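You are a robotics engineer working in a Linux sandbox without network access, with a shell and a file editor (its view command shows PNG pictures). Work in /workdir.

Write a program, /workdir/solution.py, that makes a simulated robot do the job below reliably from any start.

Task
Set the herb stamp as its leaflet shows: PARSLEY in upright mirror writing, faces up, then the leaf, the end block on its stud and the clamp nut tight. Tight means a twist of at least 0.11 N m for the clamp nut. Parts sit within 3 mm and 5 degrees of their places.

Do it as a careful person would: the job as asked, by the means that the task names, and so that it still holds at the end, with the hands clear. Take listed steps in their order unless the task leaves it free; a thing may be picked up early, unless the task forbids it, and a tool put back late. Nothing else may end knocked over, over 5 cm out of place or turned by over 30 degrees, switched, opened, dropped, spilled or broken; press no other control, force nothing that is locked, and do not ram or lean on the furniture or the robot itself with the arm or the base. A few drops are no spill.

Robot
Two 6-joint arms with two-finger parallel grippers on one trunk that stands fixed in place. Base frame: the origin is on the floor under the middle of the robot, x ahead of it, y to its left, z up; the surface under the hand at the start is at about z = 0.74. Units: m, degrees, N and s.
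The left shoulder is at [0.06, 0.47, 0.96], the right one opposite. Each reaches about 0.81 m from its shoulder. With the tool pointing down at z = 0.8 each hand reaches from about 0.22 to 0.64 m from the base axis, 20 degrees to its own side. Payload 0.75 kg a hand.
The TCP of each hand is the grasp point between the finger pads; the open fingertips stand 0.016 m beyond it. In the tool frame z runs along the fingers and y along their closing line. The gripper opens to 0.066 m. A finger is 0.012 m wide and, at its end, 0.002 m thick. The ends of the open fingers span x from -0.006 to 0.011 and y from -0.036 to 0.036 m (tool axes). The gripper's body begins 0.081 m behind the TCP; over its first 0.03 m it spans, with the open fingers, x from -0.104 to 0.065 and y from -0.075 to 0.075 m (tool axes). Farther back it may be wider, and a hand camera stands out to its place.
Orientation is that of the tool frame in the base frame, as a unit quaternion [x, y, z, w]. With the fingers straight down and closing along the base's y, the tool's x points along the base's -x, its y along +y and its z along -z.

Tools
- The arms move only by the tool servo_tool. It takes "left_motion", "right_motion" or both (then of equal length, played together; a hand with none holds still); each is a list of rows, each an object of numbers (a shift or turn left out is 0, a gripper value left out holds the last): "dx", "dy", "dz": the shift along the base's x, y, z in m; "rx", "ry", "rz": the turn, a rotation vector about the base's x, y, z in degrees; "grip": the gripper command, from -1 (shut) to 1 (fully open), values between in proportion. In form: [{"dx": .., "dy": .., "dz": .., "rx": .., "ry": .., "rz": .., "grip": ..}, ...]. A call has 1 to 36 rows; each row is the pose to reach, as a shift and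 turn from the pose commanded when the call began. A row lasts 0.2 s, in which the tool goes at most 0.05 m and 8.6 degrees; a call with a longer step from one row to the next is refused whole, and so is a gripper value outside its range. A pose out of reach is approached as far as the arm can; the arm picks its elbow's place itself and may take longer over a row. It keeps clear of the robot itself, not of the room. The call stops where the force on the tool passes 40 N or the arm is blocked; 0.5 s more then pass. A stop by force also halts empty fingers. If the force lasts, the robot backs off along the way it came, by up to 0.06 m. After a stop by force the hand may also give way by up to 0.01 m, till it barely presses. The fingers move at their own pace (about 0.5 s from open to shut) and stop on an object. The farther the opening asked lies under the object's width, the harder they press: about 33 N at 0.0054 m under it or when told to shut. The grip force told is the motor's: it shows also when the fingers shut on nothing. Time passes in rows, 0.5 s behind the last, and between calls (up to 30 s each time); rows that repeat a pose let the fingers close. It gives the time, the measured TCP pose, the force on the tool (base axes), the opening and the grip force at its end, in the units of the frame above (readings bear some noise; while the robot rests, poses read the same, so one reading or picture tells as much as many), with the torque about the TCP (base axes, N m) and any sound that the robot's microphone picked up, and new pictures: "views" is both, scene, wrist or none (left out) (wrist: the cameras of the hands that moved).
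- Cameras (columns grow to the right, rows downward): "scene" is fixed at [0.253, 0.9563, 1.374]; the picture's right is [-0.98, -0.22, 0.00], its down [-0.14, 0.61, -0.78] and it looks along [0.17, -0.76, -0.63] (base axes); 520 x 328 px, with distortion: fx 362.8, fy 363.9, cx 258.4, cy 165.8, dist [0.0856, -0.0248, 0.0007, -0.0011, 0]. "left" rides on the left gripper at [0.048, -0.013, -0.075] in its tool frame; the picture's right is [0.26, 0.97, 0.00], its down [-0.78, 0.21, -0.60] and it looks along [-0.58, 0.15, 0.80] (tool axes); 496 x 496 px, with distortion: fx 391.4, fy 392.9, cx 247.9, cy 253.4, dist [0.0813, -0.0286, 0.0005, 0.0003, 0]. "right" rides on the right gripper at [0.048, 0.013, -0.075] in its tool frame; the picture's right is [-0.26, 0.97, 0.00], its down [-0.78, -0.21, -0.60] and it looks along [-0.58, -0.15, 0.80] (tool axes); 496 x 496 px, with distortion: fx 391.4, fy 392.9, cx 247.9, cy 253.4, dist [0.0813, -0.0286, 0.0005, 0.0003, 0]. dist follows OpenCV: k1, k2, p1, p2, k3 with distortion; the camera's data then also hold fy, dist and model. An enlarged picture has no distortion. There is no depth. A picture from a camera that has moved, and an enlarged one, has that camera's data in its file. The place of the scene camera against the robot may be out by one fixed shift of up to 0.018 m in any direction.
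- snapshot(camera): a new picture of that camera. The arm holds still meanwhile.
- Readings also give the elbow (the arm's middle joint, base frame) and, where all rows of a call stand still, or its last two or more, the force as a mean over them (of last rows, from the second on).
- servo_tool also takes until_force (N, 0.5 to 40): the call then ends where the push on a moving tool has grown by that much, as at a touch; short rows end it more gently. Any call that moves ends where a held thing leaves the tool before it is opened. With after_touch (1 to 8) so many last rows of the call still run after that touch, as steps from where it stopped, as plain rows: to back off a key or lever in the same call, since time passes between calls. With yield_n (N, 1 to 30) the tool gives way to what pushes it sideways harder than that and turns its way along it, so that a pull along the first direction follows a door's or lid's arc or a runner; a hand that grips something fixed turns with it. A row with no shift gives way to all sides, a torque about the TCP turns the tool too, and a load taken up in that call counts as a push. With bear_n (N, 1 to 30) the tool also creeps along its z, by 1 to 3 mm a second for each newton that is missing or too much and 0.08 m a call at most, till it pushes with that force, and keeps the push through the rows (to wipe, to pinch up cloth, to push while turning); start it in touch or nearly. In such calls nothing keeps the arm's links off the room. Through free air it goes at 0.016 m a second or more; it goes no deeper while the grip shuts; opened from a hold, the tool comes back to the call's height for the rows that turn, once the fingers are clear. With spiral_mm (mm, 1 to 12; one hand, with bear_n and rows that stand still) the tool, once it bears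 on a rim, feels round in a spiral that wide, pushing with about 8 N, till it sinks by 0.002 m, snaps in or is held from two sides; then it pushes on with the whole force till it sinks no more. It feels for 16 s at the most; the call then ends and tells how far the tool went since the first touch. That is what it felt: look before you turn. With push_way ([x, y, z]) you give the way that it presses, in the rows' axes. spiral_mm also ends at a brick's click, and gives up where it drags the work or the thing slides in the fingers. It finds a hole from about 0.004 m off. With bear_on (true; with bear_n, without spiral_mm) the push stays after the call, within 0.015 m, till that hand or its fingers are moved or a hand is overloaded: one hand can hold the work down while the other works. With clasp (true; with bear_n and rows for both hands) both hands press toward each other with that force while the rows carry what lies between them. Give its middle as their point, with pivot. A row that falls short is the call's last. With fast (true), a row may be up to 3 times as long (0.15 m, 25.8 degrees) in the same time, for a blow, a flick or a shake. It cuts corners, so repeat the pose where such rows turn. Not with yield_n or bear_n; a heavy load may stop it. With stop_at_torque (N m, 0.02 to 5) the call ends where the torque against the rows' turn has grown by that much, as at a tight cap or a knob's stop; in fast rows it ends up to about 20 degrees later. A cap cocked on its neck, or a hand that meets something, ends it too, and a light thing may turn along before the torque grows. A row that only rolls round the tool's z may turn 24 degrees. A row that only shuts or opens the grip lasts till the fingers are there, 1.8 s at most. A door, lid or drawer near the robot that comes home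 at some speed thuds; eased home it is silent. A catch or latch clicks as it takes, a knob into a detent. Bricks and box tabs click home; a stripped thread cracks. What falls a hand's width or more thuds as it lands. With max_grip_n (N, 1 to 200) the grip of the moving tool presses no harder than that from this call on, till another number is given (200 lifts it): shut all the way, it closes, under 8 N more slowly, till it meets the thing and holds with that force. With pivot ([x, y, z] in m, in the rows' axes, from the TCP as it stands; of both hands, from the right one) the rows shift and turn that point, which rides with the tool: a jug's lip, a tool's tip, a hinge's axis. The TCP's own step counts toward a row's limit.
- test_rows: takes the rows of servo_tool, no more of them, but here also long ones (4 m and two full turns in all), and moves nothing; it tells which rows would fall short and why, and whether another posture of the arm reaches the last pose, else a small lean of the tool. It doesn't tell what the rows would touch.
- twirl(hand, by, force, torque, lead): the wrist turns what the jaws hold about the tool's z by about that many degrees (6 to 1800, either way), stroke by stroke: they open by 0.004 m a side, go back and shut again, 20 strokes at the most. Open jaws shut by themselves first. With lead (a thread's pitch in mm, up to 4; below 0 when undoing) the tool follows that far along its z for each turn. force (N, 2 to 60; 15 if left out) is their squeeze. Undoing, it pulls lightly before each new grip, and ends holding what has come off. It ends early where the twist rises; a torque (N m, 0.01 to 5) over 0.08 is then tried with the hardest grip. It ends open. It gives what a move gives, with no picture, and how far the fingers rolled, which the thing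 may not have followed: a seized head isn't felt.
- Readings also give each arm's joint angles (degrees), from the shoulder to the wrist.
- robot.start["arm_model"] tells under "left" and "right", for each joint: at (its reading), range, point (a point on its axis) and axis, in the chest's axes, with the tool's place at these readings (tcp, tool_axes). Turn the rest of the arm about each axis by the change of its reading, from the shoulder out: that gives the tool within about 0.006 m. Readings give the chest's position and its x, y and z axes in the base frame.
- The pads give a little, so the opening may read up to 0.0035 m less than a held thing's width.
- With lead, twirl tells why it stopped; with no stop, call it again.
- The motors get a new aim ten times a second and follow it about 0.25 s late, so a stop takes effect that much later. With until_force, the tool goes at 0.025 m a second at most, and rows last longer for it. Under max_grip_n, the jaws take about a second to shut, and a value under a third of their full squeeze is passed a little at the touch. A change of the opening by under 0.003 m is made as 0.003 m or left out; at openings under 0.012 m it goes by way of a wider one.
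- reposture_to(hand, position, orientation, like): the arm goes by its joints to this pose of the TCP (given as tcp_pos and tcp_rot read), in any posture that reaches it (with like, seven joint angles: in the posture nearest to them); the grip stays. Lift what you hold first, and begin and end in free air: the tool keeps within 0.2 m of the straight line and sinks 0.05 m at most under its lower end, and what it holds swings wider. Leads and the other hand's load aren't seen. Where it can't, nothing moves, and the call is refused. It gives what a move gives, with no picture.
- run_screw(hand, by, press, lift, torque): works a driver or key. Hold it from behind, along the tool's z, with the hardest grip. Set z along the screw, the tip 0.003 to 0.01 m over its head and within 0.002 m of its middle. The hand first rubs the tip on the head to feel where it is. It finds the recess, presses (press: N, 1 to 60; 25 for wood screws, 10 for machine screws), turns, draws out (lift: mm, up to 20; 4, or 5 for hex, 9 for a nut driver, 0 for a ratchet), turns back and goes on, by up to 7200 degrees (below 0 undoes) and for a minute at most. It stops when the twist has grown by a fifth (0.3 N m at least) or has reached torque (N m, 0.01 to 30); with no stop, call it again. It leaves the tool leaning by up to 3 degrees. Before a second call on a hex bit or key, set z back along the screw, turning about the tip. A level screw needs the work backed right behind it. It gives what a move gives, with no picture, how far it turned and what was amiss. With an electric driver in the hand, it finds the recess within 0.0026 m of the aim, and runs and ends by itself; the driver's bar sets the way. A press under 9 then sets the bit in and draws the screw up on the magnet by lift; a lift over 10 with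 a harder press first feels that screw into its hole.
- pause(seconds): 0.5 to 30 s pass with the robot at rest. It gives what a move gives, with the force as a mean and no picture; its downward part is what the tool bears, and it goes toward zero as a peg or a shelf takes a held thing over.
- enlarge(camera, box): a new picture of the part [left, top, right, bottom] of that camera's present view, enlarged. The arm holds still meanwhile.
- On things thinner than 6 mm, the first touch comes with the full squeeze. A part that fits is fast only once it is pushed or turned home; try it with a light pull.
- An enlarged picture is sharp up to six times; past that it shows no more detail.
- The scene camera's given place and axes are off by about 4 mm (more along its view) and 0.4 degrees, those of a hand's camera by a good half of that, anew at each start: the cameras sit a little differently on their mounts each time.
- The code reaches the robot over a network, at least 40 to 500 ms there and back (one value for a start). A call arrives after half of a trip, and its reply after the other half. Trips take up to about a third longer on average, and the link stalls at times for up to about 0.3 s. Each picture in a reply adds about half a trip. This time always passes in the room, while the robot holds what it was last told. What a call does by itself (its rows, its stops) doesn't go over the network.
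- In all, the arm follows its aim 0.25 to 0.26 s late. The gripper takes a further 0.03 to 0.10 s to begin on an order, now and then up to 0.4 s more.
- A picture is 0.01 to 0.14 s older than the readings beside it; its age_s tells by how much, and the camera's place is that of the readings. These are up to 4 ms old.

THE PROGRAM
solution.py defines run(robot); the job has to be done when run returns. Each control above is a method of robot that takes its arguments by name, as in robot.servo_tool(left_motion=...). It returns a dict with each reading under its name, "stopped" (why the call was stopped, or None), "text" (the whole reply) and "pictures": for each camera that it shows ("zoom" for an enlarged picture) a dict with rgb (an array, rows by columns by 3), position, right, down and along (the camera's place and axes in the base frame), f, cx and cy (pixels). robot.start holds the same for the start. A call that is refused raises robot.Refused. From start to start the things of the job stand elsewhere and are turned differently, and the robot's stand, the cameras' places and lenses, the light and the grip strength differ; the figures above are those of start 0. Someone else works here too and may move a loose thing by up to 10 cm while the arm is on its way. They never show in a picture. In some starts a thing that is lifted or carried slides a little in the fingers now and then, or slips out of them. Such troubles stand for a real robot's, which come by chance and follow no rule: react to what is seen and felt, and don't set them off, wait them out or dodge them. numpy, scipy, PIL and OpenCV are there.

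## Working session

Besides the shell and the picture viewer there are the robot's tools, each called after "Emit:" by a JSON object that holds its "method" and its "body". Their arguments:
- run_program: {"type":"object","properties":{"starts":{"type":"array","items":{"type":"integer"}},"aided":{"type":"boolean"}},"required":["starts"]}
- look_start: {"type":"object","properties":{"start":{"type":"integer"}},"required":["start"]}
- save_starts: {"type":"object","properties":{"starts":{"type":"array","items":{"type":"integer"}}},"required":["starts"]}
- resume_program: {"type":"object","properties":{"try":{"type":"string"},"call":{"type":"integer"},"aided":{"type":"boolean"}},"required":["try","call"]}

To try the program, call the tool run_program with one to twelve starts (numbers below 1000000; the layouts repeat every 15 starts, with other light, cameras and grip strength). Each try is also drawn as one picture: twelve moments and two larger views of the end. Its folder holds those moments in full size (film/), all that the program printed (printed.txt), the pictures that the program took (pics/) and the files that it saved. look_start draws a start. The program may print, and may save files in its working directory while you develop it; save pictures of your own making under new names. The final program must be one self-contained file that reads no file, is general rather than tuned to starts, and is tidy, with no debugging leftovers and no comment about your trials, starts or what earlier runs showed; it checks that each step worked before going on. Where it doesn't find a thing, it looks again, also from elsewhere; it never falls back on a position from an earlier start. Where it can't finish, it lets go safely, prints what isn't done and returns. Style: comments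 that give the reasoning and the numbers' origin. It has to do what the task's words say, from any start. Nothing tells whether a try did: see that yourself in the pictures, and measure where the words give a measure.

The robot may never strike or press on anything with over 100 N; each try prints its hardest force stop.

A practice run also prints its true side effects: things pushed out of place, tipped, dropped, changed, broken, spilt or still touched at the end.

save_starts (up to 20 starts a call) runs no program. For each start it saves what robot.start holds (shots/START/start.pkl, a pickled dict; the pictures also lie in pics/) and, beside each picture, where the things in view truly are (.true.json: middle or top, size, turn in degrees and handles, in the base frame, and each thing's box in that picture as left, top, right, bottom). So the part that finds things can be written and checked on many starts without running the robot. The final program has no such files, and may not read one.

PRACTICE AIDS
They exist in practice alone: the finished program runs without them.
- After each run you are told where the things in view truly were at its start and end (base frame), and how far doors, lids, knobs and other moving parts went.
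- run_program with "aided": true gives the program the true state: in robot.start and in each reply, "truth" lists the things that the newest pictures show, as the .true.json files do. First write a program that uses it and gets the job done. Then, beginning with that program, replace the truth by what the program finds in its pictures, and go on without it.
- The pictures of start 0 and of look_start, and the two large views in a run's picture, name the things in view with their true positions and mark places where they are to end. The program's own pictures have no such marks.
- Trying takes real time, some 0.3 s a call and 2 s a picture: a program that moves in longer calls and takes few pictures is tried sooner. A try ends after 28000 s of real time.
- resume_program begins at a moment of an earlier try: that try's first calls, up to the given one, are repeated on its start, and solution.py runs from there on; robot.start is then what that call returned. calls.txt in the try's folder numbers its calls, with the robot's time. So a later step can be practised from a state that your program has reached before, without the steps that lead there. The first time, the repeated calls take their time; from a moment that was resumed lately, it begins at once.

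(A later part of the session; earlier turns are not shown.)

```bash
cd /workdir; cat src/40_shapes* src/45_find*
```

```text
# ---------------------------------------------------------------------------------------------
# The shapes, measured in enlarged pictures. Each has its origin in the middle of its underside
# and the axes that it has in the finished stamp: x from the stud toward the P, y the letters' up.
# ---------------------------------------------------------------------------------------------

# Outlines of the raised faces as seen from above, in tenths of a millimetre; "|" begins a hole.
# T, F, V and B belong on the letter board and are here so that they aren't taken for others.
GLYPHS = {
    "P": "-51,71 -62,58 -68,39 -67,15 -59,-3 -46,-15 -24,-25 33,-25 33,-83 68,-83 68,83 -16,83 "
         "-39,78 | -31,40 -24,50 -9,55 33,55 33,3 -9,2 -16,4 -26,11 -31,18 -33,31",
    "A": "-18,84 -72,-84 -41,-84 -28,-40 28,-40 41,-84 72,-84 18,84 | 0,52 20,-14 -20,-14",
    "R": "71,83 -23,83 -45,75 -57,64 -62,53 -65,42 -65,29 -62,15 -56,4 -46,-7 -31,-13 -72,-83 "
         "-35,-83 1,-20 38,-20 38,-83 71,-83 | -29,44 -19,53 -9,55 38,55 38,8 -14,9 -22,12 -30,23",
    "S": "-41,78 -57,64 -63,55 -65,41 -33,37 -29,47 -23,53 -8,58 7,58 18,55 26,49 29,42 28,34 "
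         "25,28 16,22 -40,8 -54,1 -63,-9 -70,-23 -69,-45 -65,-58 -54,-70 -41,-77 -20,-83 17,-83 "
         "31,-80 49,-72 58,-65 65,-55 70,-39 37,-33 32,-45 25,-52 12,-57 -11,-57 -20,-56 -30,-51 "
         "-35,-45 -37,-37 -35,-28 -23,-17 31,-5 45,2 55,11 61,23 63,44 58,60 49,70 38,77 20,83 "
         "-15,84",
    "L": "62,83 26,83 26,-55 -62,-55 -62,-83 62,-83",
    "E": "-62,83 -62,55 32,55 32,14 -55,14 -55,-13 32,-13 32,-56 -68,-56 -68,-83 68,-83 68,83",
    "Y": "-72,83 -17,-14 -17,-83 17,-83 17,-14 72,83 37,83 0,13 -37,83",
    "leaf": "0,98 -22,82 -39,62 -51,37 -55,10 -51,-14 -43,-34 -29,-54 -8,-72 -8,-96 8,-96 8,-72 "
            "29,-54 43,-34 51,-14 55,10 51,37 39,62 22,82",
    "T": "-71,83 -71,55 -18,55 -18,-83 18,-83 18,55 71,55 71,83",
    "F": "-61,83 -61,55 26,55 26,5 -59,5 -59,-22 26,-22 26,-83 61,-83 61,83",
    "V": "-72,83 -16,-83 16,-83 72,83 38,83 0,-46 -38,83",
    "B": "71,83 -21,82 -41,77 -56,66 -62,50 -62,28 -52,12 -36,5 -54,-2 -67,-14 -72,-27 -71,-49 "
         "-66,-61 -58,-69 -46,-77 -19,-83 71,-83 | -36,-25 -27,-14 -12,-10 37,-11 37,-56 -18,-56 "
         "-30,-50 -36,-42 | -27,45 -18,53 -8,56 37,56 37,17 -13,17 -21,21 -27,29",
}


class Block:
    """A wooden block with a raised red face. With no name it is the bare block."""
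    stuff, symmetry, step, crease_trust = "wood", 180, 1.0, 0.3
    body, relief, rounding = 27.25, 2.5, 0.6
    low, high = np.array([-8.5, -11.0, 0.0]), np.array([8.5, 11.0, 29.75])

    def __init__(self, name=None):
        self.name = name
        self.face = np.zeros((240, 240), np.float32)
        if name is None:
            return
        rings = [np.array([p.split(",") for p in ring.split()], int)
                 for ring in GLYPHS[name].split("|")]
        cv2.fillPoly(self.face, [ring + 120 for ring in rings], 1.0)
        self.sides = []
        for number, ring in enumerate(rings):
            sign = np.sign(cv2.contourArea(ring.astype(np.float32), True)) * (-1 if number else 1)
            ring = np.c_[ring / 10, np.zeros(len(ring))]
            self.sides += [(a, b, sign * np.cross(unit(b - a), EZ))
                           for a, b in zip(ring, np.roll(ring, -1, 0))]
        self.outlines = {}

    def raised(self, xy):
        return sample(self.face, xy * 10 + 120)

    def behind_face(self, points, eye):
        way = (eye - points) / np.maximum(eye[2] - points[:, 2:], 1.0)
        rise = self.body + self.relief * np.linspace(0.2, 1, 5)[:, None, None] - points[:, 2:]
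        return (self.raised((points + way * rise)[..., :2]) > 0.5).any(0)

    def edges(self, eye, step):
        box = box_edges(self.low, (*self.high[:2], self.body), eye, step, self.rounding, 1.5)
        if self.name is None or eye[2] < self.body + self.relief:
            return box
        key = round(step, 1)
        if key not in self.outlines:
            self.outlines[key] = np.vstack([line_edge(*side, GLYPH, key) for side in self.sides])
        # Red meets wood at the top of a flank that faces away, and at the foot of one that shows.
        outline = self.outlines[key].copy()
        shows = ((eye - outline[:, :3]) * outline[:, 6:9]).sum(1) > 0
        outline[:, 2] = np.where(shows, self.body, self.body + self.relief)
        way = (eye - outline[:, :3]) / (eye[2] - outline[:, 2:3])
        beyond = outline[:, :3] + 0.5 * outline[:, 6:9] + way * (self.body - outline[:, 2:3])
        outline = outline[~self.behind_face(beyond, eye)]
        return np.vstack([box[~self.behind_face(box[:, :3], eye)], outline])


class EndBlock:
    name, stuff, symmetry, step, crease_trust = "end block", "steel", 180, 1.5, 0.5
    rounding, hole_x, hole = 0.8, -12.0, 4.75
    low, high = np.array([-26.0, -11.0, 0.0]), np.array([26.0, 11.0, 16.0])

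    def edges(self, eye, step):
        found = [box_edges(self.low, self.high, eye, step, self.rounding, 1.5)]
        for z, seen in ((0, eye[2] < -20), (self.high[2], eye[2] > self.high[2] + 20)):
            if seen:
                found.append(circle_edge(np.array([self.hole_x, 0, z]), self.hole, HOLE, step / 2))
        return np.vstack(found)


class Nut:
    stuff, symmetry, step, crease_trust = "brass", 1, 1.2, 0.5

    def __init__(self, name, radius, height, hole):
        self.name, self.radius, self.height, self.hole, self.bevel = name, radius, height, hole, 0.4
        self.low, self.high = np.array([-radius, -radius, 0]), np.array([radius, radius, height])

    def edges(self, eye, step):
        return np.vstack([cylinder_edges(0, self.radius, 0, self.height, self.bevel, eye, step),
                          circle_edge(EZ * self.height, self.hole, RIM, step)])


class Holder:
    name, stuff, symmetry, step, crease_trust = "holder", "brass", 180, 2.0, 0.7
    half_length, half_width, rim, floor = 103.0, 19.0, 16.0, 8.0
    channel_x0, channel_x1, channel_half = -97.3, 93.0, 11.4
    stud_x, stud_radius, stud_top = -83.0, 4.0, 35.0
    low, high = np.array([-103.0, -19.0, 0.0]), np.array([103.0, 19.0, 16.0])

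    def edges(self, eye, step):
        size = np.array([self.half_length, self.half_width, self.rim])
        outer = box_edges(size * (-1, -1, 0), size, eye, step, trim=4.0)
        found = [outer[np.abs(outer[:, 5]) < 0.5]]
        ring = np.array([[self.channel_x0, -self.channel_half, 0], [self.channel_x1, -self.channel_half, 0],
                         [self.channel_x1, self.channel_half, 0], [self.channel_x0, self.channel_half, 0]])
        for a, b in zip(ring, np.roll(ring, -1, 0)):
            inward = np.cross(EZ, unit(b - a))
            # Only a wall that faces the eye makes edges: rim and floor have the same sheen.
            if (eye - a) @ inward > 0.04 * np.linalg.norm(eye - (a + b) / 2):
                found += [line_edge(a + EZ * z, b + EZ * z, inward, CREASE, step)
                          for z in (self.rim, self.floor)]
        found = np.vstack(found)
        found[np.abs(found[:, 4]) > 0.5, 9] = END
        reach = np.array([self.stud_radius, self.stud_radius, 0])
        foot = np.array([self.stud_x, 0, self.floor])
        found = found[~behind_box(found[:, :3], eye, foot - reach, foot + reach + EZ * (self.stud_top - self.floor))]
        stud = cylinder_edges(self.stud_x, self.stud_radius, self.floor, self.stud_top - 1, 0.5, eye, step / 2)
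        stud[:, 9] = STUD
        return np.vstack([found, stud[stud[:, 2] > self.floor + 1]])


class Wall:
    """One of the holder's long walls, as a thing that hides others."""

    def __init__(self, side):
        inner, outer = side * Holder.channel_half, side * Holder.half_width
        self.low = np.array([-Holder.half_length, min(inner, outer), 0])
        self.high = np.array([Holder.half_length, max(inner, outer), Holder.rim])


BLOCKS = {name: Block(name) for name in GLYPHS}
BARE_BLOCK, END_BLOCK, HOLDER = Block(), EndBlock(), Holder()
# The clay extruder's thumb nuts look alike but are larger.
NUT, THUMB_NUT = Nut("clamp nut", 13.0, 12.0, 5.2), Nut("thumb nut", 14.0, 15.0, 5.0)


# ---------------------------------------------------------------------------------------------
# Finding things in pictures
# ---------------------------------------------------------------------------------------------

class Grid:
    """A level raster over the table: columns run along x, rows along y."""

    def __init__(self, low, high, scale):
        self.low, self.scale = np.array(low[:2], float), scale
        self.xy = np.dstack(np.meshgrid(*(np.arange(a, b + 1e-6, 1 / scale)
                                          for a, b in zip(low[:2], high[:2]))))

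    def points(self, z):
        return np.dstack([self.xy, np.full(self.xy.shape[:2], z)])

    def cells(self, points):
        return (np.asarray(points)[..., :2] - self.low) * self.scale

    def lay(self, view, image, z):
        """The view's image, laid on the level z."""
        shrink = view.scale_at(self.points(z).mean((0, 1))) / self.scale
        return sample(blur(image, 0.4 * shrink) if shrink > 1.5 else image, view.project(self.points(z)))


def around(point, radius, scale):
    return Grid(np.asarray(point[:2]) - radius, np.asarray(point[:2]) + radius, scale)


def paint(image, cells, value):
    cv2.fillConvexPoly(image, cv2.convexHull(np.round(cells).astype(np.int32)), float(value))


def correlation(a, b):
    a, b = a - a.mean(), b - b.mean()
    return float(a @ b / (np.linalg.norm(a) * np.linalg.norm(b) + 1e-6))


def face_likeness(view, block, pose):
    """How well the red in the picture matches the block's glyph, from -1 to 1."""
    spots = Grid((-8, -10.5), (8, 10.5), 3.0).points(block.body)
    red = block.behind_face(spots.reshape(-1, 3), apply(inverse(pose), view.eye))
    red = np.maximum(red.reshape(spots.shape[:2]), block.raised(spots[..., :2]))
    red = blur(red, 3.0 * max(1.0 / view.scale_at(pose[:3, 3]), 0.2))
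    shown = view.shows(apply(pose, spots))
    if shown.mean() < 0.6:
        return 0.0
    return correlation(red[shown], sample(view.map("r-g"), view.project(apply(pose, spots)))[shown])


class FaceReader:
    """Tells which glyph a red patch is, by trying each in every turn."""
    scale, radius, play = 1.5, 14, 2

    def __init__(self):
        self.tries = list(itertools.product(BLOCKS.values(), range(0, 360, 10)))
        spots = around((0, 0), self.radius, self.scale).xy
        turned = [spots @ turn(EZ * yaw)[:2, :2] for _, yaw in self.tries]
        self.glyphs = np.array([blur(block.raised(xy), 0.8) for (block, _), xy in zip(self.tries, turned)])
        self.tops = np.array([(np.abs(xy) < (8.5, 11.5)).all(2).ravel() for xy in turned], np.float32)

    def guesses(self, view, point):
        """The likeliest blocks and poses, for a glyph whose flanks' middle is about at point."""
        grid = around(point, self.radius + self.play, self.scale)
        windows = np.lib.stride_tricks.sliding_window_view(
            grid.lay(view, view.map("r-g"), point[2]), self.glyphs.shape[1:])
        flat = windows.reshape(-1, self.tops.shape[1])
        # Seen aslant, the red flanks widen the strokes.
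        slant = (view.eye - point)[1::-1] / (view.eye[2] - point[2]) * Block.relief / 2 * self.scale
        glyphs = np.max([np.roll(self.glyphs, np.round(k * slant).astype(int), (1, 2))
                         for k in (-1, 0, 1)], 0).reshape(len(self.tries), -1)
        area = self.tops.sum(1, keepdims=True)
        glyphs = unit(self.tops * (glyphs - (glyphs * self.tops).sum(1, keepdims=True) / area))
        spread = self.tops @ flat.T ** 2 - (self.tops @ flat.T) ** 2 / area
        scores = glyphs @ flat.T / np.sqrt(np.maximum(spread, 0) + 0.1)
        taken = []
        for k in np.argsort(-scores.max(1)):
            block, yaw = self.tries[k]
            if scores[k].max() < max(0.5, scores.max() - 0.12) or len(taken) == 3:
                return
            if not any(block is b and abs(wrap(yaw - y)) < 45 for b, y in taken):
                taken.append((block, yaw))
                row, column = np.unravel_index(scores[k].argmax(), windows.shape[:2])
                x, y = point[:2] + np.array([column, row]) / self.scale - self.play
                yield block, frame(turn(EZ * yaw), (x, y, point[2] - Block.body - Block.relief / 2))

    def standing_blocks(self, view):
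        """Fits of the blocks that stand face up in the view."""
        found = []
        for pixels in blobs(view.map("red") * view.clear > 0.35):
            point = view.on_level(pixels.mean(0), TABLE + 30)
            size = np.ptp(view.on_level(pixels, TABLE + 30), axis=0)[:2]
            if not 9 < size.max() < 34 or view.eye[2] - point[2] < 0.5 * np.linalg.norm(view.eye - point):
                continue
            # The middle of a glyph's convex hull is close to the middle of its block.
            hull = cv2.moments(cv2.convexHull(pixels.astype(np.float32)))
            if hull["m00"] < 20:
                continue
            point = view.on_level(np.array([hull["m10"], hull["m01"]]) / hull["m00"], TABLE + 30)
            fits = []
            for block, pose in self.guesses(view, point):
                patch = view.patch(point - 12 * EZ, 34, np.clip(1.5 * view.scale_at(point), 2, 4))
                fits.append(fit_shape(patch, block, pose, (10, 10, 8, 3, 3, 10), reach=4.0))
                fits[-1].merit = face_likeness(view, block, fits[-1].pose)
            found += sorted(fits, key=lambda fit: -fit.merit)[:1]
        return found


def edge_field(rgb):
    """The picture's edges, as cosine and sine of twice their direction, at most 1 strong."""
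    colour = np.log(blur(rgb, 0.8) + 20) @ CHANNELS
    dx, dy = (cv2.Sobel(colour, -1, *d) / 4 for d in ((1, 0), (0, 1)))
    field = np.dstack([(dx * dx - dy * dy).sum(2), (2 * dx * dy).sum(2)])
    return field / ((dx * dx + dy * dy).sum(2, keepdims=True) + 0.07 ** 2)


def shown_on(view, grid, z):
    """Where the view shows the level z, and steeply enough to be of use."""
    way = unit(view.eye - grid.points(z))
    return cv2.erode(grid.lay(view, view.clear, z), disc(2)) * ramp(way[..., 2], 0.45, 0.6)


def search(view, shape, rest, near, radius, count, taken=()):
    """The poses (rest, turned and shifted) near a point where the view best shows the top face."""
    edges = shape.edges(apply(inverse(rest), 1e4 * EZ), 0.5)
    points, outward = apply(rest, edges[:, :3]), edges[:, 6:9] @ rest[:3, :3].T
    z = np.median(points[:, 2])
    level = (np.abs(points[:, 2] - z) < 1) & (edges[:, 9] != HOLE)
    points, outward = points[level] * (1, 1, 0), outward[level]
    reach = np.linalg.norm(points, axis=1).max()
    rough = around(near, radius + reach + 8, 0.2)
    shown = rough.xy[shown_on(view, rough, z) > 0.3]
    if len(shown) < 20:
        return []
    grid = Grid(shown.min(0) - 15, shown.max(0) + 15, 0.7 if reach < 50 else 0.4)
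    # The top has its outline's edges, is of the right stuff, and is plain within.
    field = edge_field(grid.lay(view, view.rgb, z))
    fill = 0.4 * (grid.lay(view, view.map(shape.stuff), z) - 1) - 0.4 * np.linalg.norm(field, axis=2)
    maps = cv2.split(np.dstack([field, fill + 0.15]) * shown_on(view, grid, z)[..., None])
    half, scores = int(reach * grid.scale) + 2, []
    yaws = np.arange(0, shape.symmetry, np.degrees(2.5 / grid.scale / reach))
    for yaw in yaws:
        cells = np.round((points @ turn(EZ * yaw).T)[:, :2] * grid.scale).astype(np.int32) + half
        angle = 2 * (np.arctan2(outward[:, 1], outward[:, 0]) + np.radians(yaw))
        cosine, sine, inside = np.zeros((3, 2 * half + 1, 2 * half + 1), np.float32)
        np.add.at(cosine, (cells[:, 1], cells[:, 0]), np.cos(angle) / len(cells))
        np.add.at(sine, (cells[:, 1], cells[:, 0]), np.sin(angle) / len(cells))
        paint(inside, cells, 1)
        inside = cv2.erode(inside, disc(2))
        scores.append(sum(cv2.filter2D(image, -1, kernel, borderType=cv2.BORDER_CONSTANT)
                          for image, kernel in zip(maps, (cosine, sine, inside / inside.sum()))))
    best, turns, found = np.max(scores, 0), np.argmax(scores, 0), []
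    best[np.linalg.norm(grid.xy - near[:2], axis=2) > radius] = 0
    for point in taken:
        best[np.linalg.norm(grid.xy - point[:2], axis=2) < 18] = 0
    while len(found) < count and best.max() > 0.2:
        cell = np.unravel_index(best.argmax(), best.shape)
        found.append(frame(turn(EZ * yaws[turns[cell]]), (*grid.xy[cell], 0)) @ rest)
        best[np.linalg.norm(grid.xy - grid.xy[cell], axis=2) < 6] = 0
    return found


def resting(shape, up, level=TABLE):
    """The shape's pose over the origin when its direction up points upward."""
    R = turn(swing(up, EZ) if up[2] > -0.5 else 180 * EX)
    box = corners(shape.low, shape.high) @ R.T
    return frame(R, (*-box.mean(0)[:2], level - box[:, 2].min()))


def middle_of(shape, pose):
    return apply(pose, (shape.low + shape.high) / 2)


def close_up(view, shape, pose, margin=15):
    """The part of the view round the shape, enlarged so that its edges are a few pixels wide."""
    middle = middle_of(shape, pose)
    if shape is HOLDER:
        return view
    return view.patch(middle, np.linalg.norm(shape.high - shape.low) / 2 + margin,
                      np.clip(1.5 * view.scale_at(middle), 1.5, 4.5))


def track(view, shape, pose, slack, radius, screens=()):
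    """The best fit of a shape that may have shifted by up to radius from that pose."""
    patch, middle = close_up(view, shape, pose, radius + 8), middle_of(shape, pose)
    edges, _ = seen_edges(patch, shape, pose, 1.5 * shape.step, screens)
    starts = [pose]
    if len(edges) >= 12:
        points, _, normal = edges_in_picture(patch, pose, edges)
        twice = np.c_[normal[:, 0] ** 2 - normal[:, 1] ** 2, 2 * normal.prod(1)]
        field = blur(edge_field(patch.rgb) * patch.clear[..., None], 1.5)
        across = turn(swing(view.pose[:3, 2], middle - view.eye)) @ view.pose[:3, :2]
        shifts = around((0, 0), radius, 1.6).xy.reshape(-1, 2) @ across.T
        scores = (sample(field, patch.project(points + shifts[:, None])) * twice).sum((1, 2))
        for _ in range(3):
            best = shifts[scores.argmax()]
            scores[np.linalg.norm(shifts - best, axis=1) < 2.5] = -np.inf
            starts.append(shift(*best) @ pose)
    fits = [fit_shape(patch, shape, start, slack, pose, screens=screens) for start in starts]
    return max(fits, key=lambda fit: (fit.borne_out, fit.support * min(fit.seen, 0.5 + 0.2 * fit.seen)))
```

```bash
cd /workdir; cat src/50_arm* src/60_hand* src/65_cal*
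```

```text
# ---------------------------------------------------------------------------------------------
# The arms
# ---------------------------------------------------------------------------------------------

DOWN = np.diag([-1.0, 1.0, -1.0])
# Link lengths and joint ranges from robot.start["arm_model"]. The joints are: base, shoulder,
# elbow, forearm roll, wrist pitch and tool roll, the three rolls signed alike for both arms.
ELBOW, FOREARM, HAND = np.array([59.55, 0.0, 300.0]), 300.0, 199.8
UPPER_ARM = np.linalg.norm(ELBOW)
STRAIGHT = turn(EY * 90)
JOINT_LOW = np.array([-172, -100, 22, -110, 6, -172])
JOINT_HIGH = np.array([172, 71, 170, 110, 124, 172])
FULL_OPENING = 66.0
# A joint comes to rest short of its command by sag + friction when it has gone up, and by
# sag - friction when it has gone down. As measured in free moves of both arms, in degrees:
# the sag for each metre of lever that the hand's weight has about the joint, the friction
# without load, and what a metre of lever adds to it.
SAG = np.array([0.0, -2.5, -1.8, -5.8, -2.4, 0.0])
FRICTION = np.array([0.27, -0.11, 0.38, 0.08, 0.09, 0.26])
LOADED_FRICTION = np.array([0.0, 1.72, 0.0, 0.0, 0.0, 0.0])


def tool(position, yaw, lean=(0, 0, 0)):
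    """Fingers down with the camera looking toward yaw, then leant by that rotation vector."""
    return frame(turn(lean) @ turn(EZ * yaw) @ DOWN, position)


def backed(T, distance):
    return T @ shift(z=-distance)


def yaw_of(T):
    upright = turn(swing(T[:3, 2], -EZ)) @ T[:3, :3]
    return heading(-upright[:, 0])


class Arm:
    """One arm. It moves by its joints, as each has its own dead band to be made up for."""

    def __init__(self, robot, side):
        self.robot, self.side = robot, side
        model = robot.start["arm_model"][side]
        self.shoulder = 1000 * (np.array(robot.start["chest position"]) + model["point"][1])
        self.signs = np.array([model["axis"][0][2], 1, 1, model["axis"][0][2], 1, model["axis"][0][2]])
        # What has to be added to the joints' readings to give their true angles.
        self.offsets = np.zeros(6)
        self.read(robot.start)
        self.forget_command()

    def forward(self, q):
        R = turn(EZ * q[0]) @ turn(EY * q[1])
        p = self.shoulder + R @ ELBOW
        R = R @ turn(EY * (q[2] - 90))
        p = p + R[:, 0] * FOREARM
        R = R @ turn(EX * q[3]) @ turn(EY * q[4]) @ turn(EX * q[5])
        return frame(R @ STRAIGHT, p + R[:, 0] * HAND)

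    def backward(self, T):
        """The joint angles for that pose, or None beyond the arm's length."""
        wrist = T[:3, 3] - HAND * T[:3, 2] - self.shoulder
        out, far = np.hypot(*wrist[:2]), np.linalg.norm(wrist)
        if not 50 < far < UPPER_ARM + FOREARM:
            return None
        rise = np.arctan2(wrist[2], out) + np.arccos(
            (UPPER_ARM ** 2 + far ** 2 - FOREARM ** 2) / (2 * UPPER_ARM * far))
        shoulder = np.degrees(np.arctan2(ELBOW[2], ELBOW[0]) - rise)
        pitch = heading((out - UPPER_ARM * np.cos(rise), UPPER_ARM * np.sin(rise) - wrist[2]))
        hand = (turn(EZ * heading(wrist)) @ turn(EY * pitch)).T @ T[:3, :3] @ STRAIGHT.T
        return np.array([heading(wrist), shoulder, pitch + 90 - shoulder,
                         heading((-hand[2, 0], hand[1, 0])),
                         heading((hand[0, 0], np.hypot(hand[0, 1], hand[0, 2]))),
                         heading((hand[0, 2], hand[0, 1]))])

    def spare(self, T):
        """How many degrees the tightest joint has left at that pose; below 0 out of reach."""
        q = self.backward(T)
        if q is None:
            return -99.0
        return float(np.minimum(q - self.offsets - JOINT_LOW, JOINT_HIGH - q + self.offsets).min())

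    def lags(self, q):
        """Each joint's sag and friction in that posture."""
        drops = [backed(self.forward(q + step), HAND / 2)[2, 3] for step in (0, *0.01 * np.eye(6))]
        lever = (drops[0] - drops[1:]) / np.radians(0.01) / 1000
        return SAG * lever, FRICTION + LOADED_FRICTION * np.abs(lever)

    def bearing(self, point):
        return heading(point[:2] - self.shoulder[:2])

    def read(self, reply):
        """The angles read to 0.1 degree only; the TCP's place, read to 0.1 mm, refines them."""
        q = np.delete(reply[self.side + "_joint angles"], 2) * self.signs
        here = self.forward(q)[:3, 3]
        slope = np.stack([self.forward(q + 0.01 * e)[:3, 3] - here for e in np.eye(6)], 1) * 100
        miss = 1000 * np.array(reply[self.side + "_tcp_pos"]) - here
        self.joints = q + slope.T @ np.linalg.solve(slope @ slope.T + 9 * np.eye(3), miss)
        self.pose = self.forward(self.joints + self.offsets)
        self.opening = 1000 * reply[self.side + "_gripper_width"]
        self.twist = reply[self.side + "_torque"][2]
        self.reply = reply

    def call(self, control, **arguments):
        try:
            self.read(control(**arguments))
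        except self.robot.Refused as refusal:
            raise Trouble(str(refusal)) from refusal

    def forget_command(self):
        """The robot has set its command itself: after a stop, to where the arm is."""
        self.command, self.aim, self.sure = self.forward(self.joints), self.pose, False

    def renew_command(self):
        """Rows go on from the last command, but this call takes a pose in the base frame.
        It needs free air."""
        T = self.forward(self.joints + self.lags(self.joints)[0])
        self.call(self.robot.reposture_to, hand=self.side, position=(T[:3, 3] / 1000).tolist(),
                  orientation=Rotation.from_matrix(T[:3, :3]).as_quat().tolist(),
                  like=list(self.reply[self.side + "_joint angles"]))
        self.command, self.aim, self.sure = T, self.pose, True

    def route(self, start, end, pace):
        """Poses about pace apart. They swing round the shoulder, so they stay within reach."""
        ends = []
        for T in (start, end):
            out = T[:3, 3] - self.shoulder
            back = turn(-EZ * heading(out))
            roll = self.backward(T)[5]
            ends.append(np.r_[heading(out), np.hypot(*out[:2]), T[2, 3],
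                              wrap(yaw_of(T) - heading(out) + roll) - roll,
                              back @ swing(-EZ, T[:3, 2])])
        change = ends[1] - ends[0]
        length = np.linalg.norm([np.radians(change[0]) * max(e[1] for e in ends), *change[1:3]])
        angle = abs(change[0] + change[3]) + np.linalg.norm(change[4:]) + 0.5 * abs(change[0])
        count = int(max(length / pace, angle / min(7.0, pace), 1) + 0.999)
        # The last step is split, as the soft arm overshoots when it is stopped abruptly.
        for k in [*range(1, count), *([count - 0.4, count - 0.1] if length > 12 else []), count]:
            bearing, out, z, yaw, *lean = ends[0] + change * k / count
            about = turn(EZ * bearing)
            place = self.shoulder * (1, 1, 0) + about @ (out, 0, z)
            yield tool(place, bearing + yaw, about @ lean)

    def passable(self, *poses):
        """Whether the route through the poses stays within reach and needs no wrist flip."""
        if min(self.spare(T) for T in poses) < -4:
            return False
        route = [poses[0]] + [T for a, b in zip(poses, poses[1:]) for T in self.route(a, b, 40)]
        if min(self.spare(T) for T in route[1:]) < min(0.5, self.spare(poses[0])):
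            return False
        return np.abs(np.diff([self.backward(T) for T in route], axis=0)).max() < 35

    def move(self, *targets, pace=30.0, opening=None, touching=False, **options):
        """Goes through the targets. While touching, it goes on from its last aim, which may lie
        inside what it touches."""
        start = self.aim if touching else self.pose
        last, way, commands = self.backward(start), np.zeros(6), []
        for target in targets:
            for T in self.route(start, target, pace):
                q = self.backward(T)
                way = np.where(np.abs(q - last) > 0.04, np.sign(q - last), way)
                last = np.where(np.abs(q - last) > 0.04, q, last)
                sag, friction = self.lags(q - self.offsets)
                resting = q - self.offsets + sag
                commands.append(resting + way * friction)
            start = target
        pushed = commands[-1]
        # Taking the push off again stops the joints from creeping on.
        commands += [pushed] * 2 + [pushed if touching else resting]
        self.aim = start
        stopped = self.send([self.forward(c) for c in commands], opening, **options)
        # A miss of over a centimetre is no dead band: the robot may have changed its command.
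        self.sure &= touching or np.linalg.norm(self.pose[:3, 3] - start[:3, 3]) < 10
        return stopped

    def send(self, poses, opening=None, views="none", **options):
        """Commands the poses, a row each, and returns why the robot stopped, if it did."""
        steps, last = [], self.command
        for T in poses:
            # A row may go 50 mm and 8.6 degrees at most.
            spin = rotvec_of(T[:3, :3] @ last[:3, :3].T)
            count = int(max(np.linalg.norm(T[:3, 3] - last[:3, 3]) / 48, np.linalg.norm(spin) / 8.3)) + 1
            steps += [frame(turn(spin * k / count) @ last[:3, :3],
                            last[:3, 3] + (T[:3, 3] - last[:3, 3]) * k / count)
                      for k in range(1, count + 1)]
            last = T
        while steps:
            # Twenty rows keep a call's whole turn below 180 degrees.
            part, steps = steps[:20], steps[20:]
            rows = [dict(zip(("dx", "dy", "dz", "rx", "ry", "rz"), map(float, np.r_[
                (T[:3, 3] - self.command[:3, 3]) / 1000, rotvec_of(T[:3, :3] @ self.command[:3, :3].T)])))
                for T in part]
            if opening is not None:
                rows[0]["grip"] = 2 * opening / FULL_OPENING - 1
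            self.call(self.robot.servo_tool, **{self.side + "_motion": rows},
                      views="none" if steps else views, **options)
            self.command = part[-1]
            if self.reply["stopped"]:
                self.forget_command()
                return self.reply["stopped"]
        return None

    def roll(self, to, sink=0.0, **options):
        """Turns the last joint alone to that angle; the others stay where their friction holds them."""
        angle = to - self.backward(self.command)[5]
        shares = np.linspace(0, 1, int(abs(angle) / 8) + 2)[1:]
        stopped = self.send([self.command @ frame(turn(EZ * angle * share), EZ * sink * share)
                             for share in (*shares, 1, 1)], **options)
        self.aim = self.pose
        return stopped

    def grip(self, opening, **options):
        self.send([self.command] * 3, opening, **options)


# ---------------------------------------------------------------------------------------------
# The hand and its camera
# ---------------------------------------------------------------------------------------------

# A finger's outline in the tool's axes, measured in the hand's pictures, y from its inner face:
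# the corners of its tip, and the directions of the two edges that run back from there.
TIP_NEAR, TIP_FAR = np.array([9.1, 0.1, 16.5]), np.array([-0.7, 0.0, 16.2])
TIP_OUTER = TIP_NEAR + (0, 1.6, 0)
BACK_NEAR, BACK_FAR = np.array([0.21, 0.40, -1.0]), np.array([-0.35, 0.10, -1.0])
# The underside of a carried thing clears the blocks on the board and in the holder (38 mm), even
# if it has slid by 5 mm and the outstretched arm is 8 mm lower than it is reckoned to be.
LIFT = 60.0
CARRY = TABLE + LIFT
# At this height the hand passes over everything on the table, and sees a good part of it.
HIGH = TABLE + 240
# From this far back along the tool, a thing shows whole between the open fingers.
HOVER = 55.0


def on_both_fingers(points, opening):
    return [(np.asarray(points, float) + (0, opening / 2, 0)) * (1, side, 1) for side in (1, -1)]


class OpenFingers:
    step, crease_trust = 1.0, 1.0

    def edges(self, eye, step):
        one = np.vstack([line_edge(TIP_NEAR - EX, TIP_FAR + EX, -EY, RIM, 0.7),
                         line_edge(TIP_OUTER + 3 * BACK_NEAR, TIP_OUTER + 18 * BACK_NEAR, EX, RIM, 1),
                         line_edge(TIP_FAR + 2 * BACK_FAR, TIP_FAR + 30 * BACK_FAR, -EY, RIM, 2)])
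        one[:, 1] += FULL_OPENING / 2
        return np.vstack([one, one * (1, -1, 1, 1, -1, 1, 1, -1, 1, 1)])


class Hand(Arm):
    """An arm with its camera."""

    def __init__(self, robot, side):
        super().__init__(robot, side)
        camera = robot.start["pictures"][side]
        axes = np.array([camera["right"], camera["down"], camera["along"]]).T
        self.mount = inverse(self.pose) @ frame(Rotation.from_matrix(axes).as_matrix(),
                                                1000 * np.array(camera["position"]))
        self.f, self.centre, self.size = camera["f"], (camera["cx"], camera["cy"]), camera["rgb"].shape[1::-1]
        lens = [np.array([[self.f, 0, camera["cx"]], [0, fy, camera["cy"]], [0, 0, 1]])
                for fy in (camera.get("fy", self.f), self.f)]
        self.straighten = cv2.initUndistortRectifyMap(
            lens[0], np.array(camera.get("dist", np.zeros(5))), None, lens[1], self.size, cv2.CV_32FC1)
        self.inside = cv2.erode(cv2.remap(np.ones(self.size[::-1], np.float32), *self.straighten,
                                          cv2.INTER_NEAREST), disc(2), borderValue=0)
        self.gains = np.ones(3, np.float32)
        # The thing in the fingers, its pose in the tool's axes, and the grasp that it was taken in.
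        self.held, self.hold, self.grasp = None, None, None
        # By how much the pads give, and how often the hand has been stopped on its way.
        self.give, self.bumps = 1.0, 0

    @property
    def empty(self):
        """Whether the shut fingers hold nothing: the thinnest part is 12 mm thick."""
        return self.opening < 8

    @property
    def screens(self):
        """What the held thing hides from the camera."""
        return [(self.held.shape, self.pose @ self.hold)] if self.held else []

    def shut(self):
        self.grip(0)

    def go(self, *targets, **options):
        if not self.passable(self.pose, *targets):
            raise Trouble("a pose is out of reach")
        if stopped := self.move(*targets, **options):
            self.bumps += not self.empty
            raise Trouble(stopped)

    def close_in(self, target, tolerance):
        """Corrects the pose a few times, till it is within the tolerances along the tool's axes."""
        nudge = np.zeros(3)
        for tries in range(6):
            miss = inverse(self.pose) @ target
            excess = (np.abs(miss[:3, 3]) - tolerance).max()
            if excess < 0 and angle_between(miss[:3, 2], EZ) < 1.5:
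                return
            # The joints' friction alone leaves a few millimetres, and less with each try.
            if excess > 9 - 1.3 * tries and tries > 1:
                raise Trouble("something is in the hand's way")
            if tries < 5:
                self.go(shift(*nudge) @ target)
                nudge = np.clip(nudge + 0.5 * (target - self.pose)[:3, 3], -1.5, 1.5)

    def back_off(self, opening):
        """Opens and draws back along the fingers or, where the arm is too short for that, upward."""
        self.grip(opening)
        inward = 0.4 * HOVER * unit(self.shoulder - self.pose[:3, 3])
        ways = [(backed(self.pose, 20), backed(self.pose, HOVER)),
                (shift(z=20) @ self.pose, shift(z=HOVER) @ self.pose),
                (shift(*inward + HOVER * EZ) @ self.pose,)]
        self.go(*next((way for way in ways if self.passable(self.pose, *way)), ways[0]), pace=15)

    def raised(self, T):
        """The pose, lifted till a held thing or the empty fingertips pass over all that lies about."""
        outline = apply(self.hold, self.held.corners) if self.held else [TIP_NEAR, TIP_FAR]
        return shift(z=max(CARRY - apply(T, outline)[:, 2].min(), 0)) @ T

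    def tucked(self, T):
        """The pose high up and close in, in line with T, from which the arm gets anywhere."""
        bearing, roll = self.bearing(T[:3, 3]), np.clip(self.backward(T)[5], -160, 160)
        return tool(self.shoulder * (1, 1, 0) + turn(EZ * bearing) @ (360, 0, HIGH), bearing - roll)

    def travel(self, target, opening=None):
        """Goes to the target from free air. It stays low only between two low poses, which lie
        among the job's flat parts: the clay extruder beside them is tall."""
        if self.spare(target) < 0.5:
            raise Trouble("a pose is out of reach")
        for _ in range(2):
            if not self.sure:
                self.renew_command()
            high = [int(T[2, 3] > HIGH - 40) for T in (self.pose, target)]
            start, end = self.raised(self.pose), self.raised(target)
            tucked = [self.tucked(self.pose), self.tucked(target)]
            ways = [[start, end]] * (high[0] == high[1] and not self.bumps) + [
                [start, *tucked[high[0]:2 - high[1]], end], [start, *tucked, end], tucked]
            ways = [[T for T in way if min(np.linalg.norm(T - U) for U in (self.pose, target)) > 3] + [target]
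                    for way in ways]
            way = next((way for way in ways if self.passable(self.pose, *way)), None)
            if way is None:
                raise Trouble("there is no way to a pose")
            self.go(*way, opening=opening)
            if self.sure:
                return

    def clear_of_fingers(self, opening, margin=2):
        """Which pixels show the room."""
        hidden, lens = np.zeros(self.size[::-1], np.uint8), View(None, self.f, self.centre, self.mount, None)
        outline = [TIP_NEAR, TIP_FAR, TIP_OUTER, TIP_OUTER + 75 * BACK_NEAR, TIP_FAR + 75 * BACK_FAR,
                   TIP_FAR + 75 * BACK_FAR + (20, 25, 0)]
        for finger in on_both_fingers(outline, opening):
            cv2.fillConvexPoly(hidden, cv2.convexHull(np.round(lens.project(finger)).astype(np.int32)), 1)
        return self.inside * (1 - cv2.dilate(hidden, disc(margin)))

    def shoot(self):
        """A picture without distortion, with the joints' readings and the opening at the time."""
        self.send([self.command], views="wrist")
        rgb = self.reply["pictures"][self.side]["rgb"].astype(np.float32)
        return np.clip(cv2.remap(rgb, *self.straighten, cv2.INTER_CUBIC), 0, 255), self.joints, self.opening

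    def develop(self, shot):
        rgb, joints, opening = shot
        view = View(rgb * self.gains, self.f, self.centre,
                    self.forward(joints + self.offsets) @ self.mount, self.clear_of_fingers(opening))
        view.hand, view.joints = self, joints
        return view

    def look(self):
        return self.develop(self.shoot())

    def calibrate_camera(self, shots):
        """Takes the white balance from the grey table and the camera's seat from the open fingers.

        In the mean of several pictures the room blurs away and the fingers stay sharp."""
        mean = np.mean([shot[0] for shot in shots], axis=0)
        table = np.median(mean[:self.size[1] // 2][self.clear_of_fingers(FULL_OPENING, 20)[:self.size[1] // 2] > 0], axis=0)
        self.gains = (table.mean() / table).astype(np.float32)
        view, fingers = View(mean, self.f, self.centre, self.mount, self.inside), OpenFingers()
        light = blur(np.log(mean.mean(2) + 10), 2.0)

        def contrast(pose):
            _, uv, normal = edges_in_picture(view, pose, edges)
            return np.tanh(2 * (sample(light, uv + 3 * normal) - sample(light, uv - 3 * normal))).sum()

        # The seat differs by a few millimetres from the one that is told.
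        edges, span = fingers.edges(None, None), np.arange(-9, 9.1, 1.0)
        tries = (frame(None, self.mount[:3, :3] @ d) for d in itertools.product(span, span, span[::3]))
        fit = fit_shape(view, fingers, max(tries, key=contrast), (5, 5, 5, 0.2, 0.2, 0.2), reach=6.0)
        self.mount = inverse(fit.pose) @ self.mount
        return fit.support > 0.5


class Calibration:
    """Finds what the joints' readings are off by, from blocks that were seen from several places.

    A block that has not moved must come out at one place, at its known height, in every view."""
    # The task gives 2 to 6 degrees for the hand; most of that is in the wrist's soft joints.
    spread = np.array([1.2, 1.0, 1.0, 3.0, 3.0, 1.5])

    def __init__(self, hands):
        self.hands, self.sightings, self.places = hands, [], {}

    def add(self, view, fit, landmark):
        top = apply(fit.pose, EZ * Block.body)
        self.sightings.append((view.hand, view.joints, apply(inverse(view.pose), top), landmark))

    def solve(self):
        landmarks = list(dict.fromkeys(sighting[3] for sighting in self.sightings))
        size = 12 + 3 * len(landmarks)
        for width in (30.0, 10.0, 4.0, 3.0, 3.0):
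            places, slopes, sharpness = [], [], []
            for hand, joints, seen, _ in self.sightings:
                q = joints + hand.offsets
                camera = hand.forward(q) @ hand.mount
                places.append(apply(camera, seen))
                slopes.append(np.stack([apply(hand.forward(q + 0.01 * e) @ hand.mount, seen) - places[-1]
                                        for e in np.eye(6)], 1) * 100)
                # A block's direction is known far better than its distance.
                way, far = unit(places[-1] - camera[:3, 3]), np.linalg.norm(seen)
                along = np.outer(way, way)
                sharpness.append((np.eye(3) - along) / (0.6 + 0.002 * far) + along / (0.6 + 0.02 * far))
            middles = {mark: np.median([p for p, s in zip(places, self.sightings) if s[3] == mark], axis=0)
                       for mark in landmarks} if width == 30.0 else middles
            normal, pull = np.zeros((size, size)), np.zeros(size)

            def count(rows, miss):
                weight = 1 / (1 + miss @ miss / width ** 2)
                normal[...] += weight * rows.T @ rows
                pull[...] -= weight * rows.T @ miss

            for (hand, _, _, mark), place, slope, sharp in zip(self.sightings, places, slopes, sharpness):
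                rows, h, m = np.zeros((3, size)), 6 * self.hands.index(hand), 12 + 3 * landmarks.index(mark)
                rows[:, h:h + 6], rows[:, m:m + 3] = slope, -np.eye(3)
                count(sharp @ rows, sharp @ (place - middles[mark]))
            for k, mark in enumerate(landmarks):
                level, doubt = mark.level
                count(np.eye(size)[None, 14 + 3 * k] / doubt, (middles[mark][2:] - level - Block.body) / doubt)
            prior = np.r_[1 / self.spread ** 2, 1 / self.spread ** 2, np.full(size - 12, 1e-6)]
            pull[:12] -= prior[:12] * np.r_[self.hands[0].offsets, self.hands[1].offsets]
            covariance = np.linalg.inv(normal + np.diag(prior))
            step = covariance @ pull
            for k, hand in enumerate(self.hands):
                hand.offsets = hand.offsets + step[6 * k:6 * k + 6]
                hand.offset_doubt = covariance[6 * k:6 * k + 6, 6 * k:6 * k + 6]
            middles = {mark: middles[mark] + step[12 + 3 * k:15 + 3 * k] for k, mark in enumerate(landmarks)}
        self.places = middles
```

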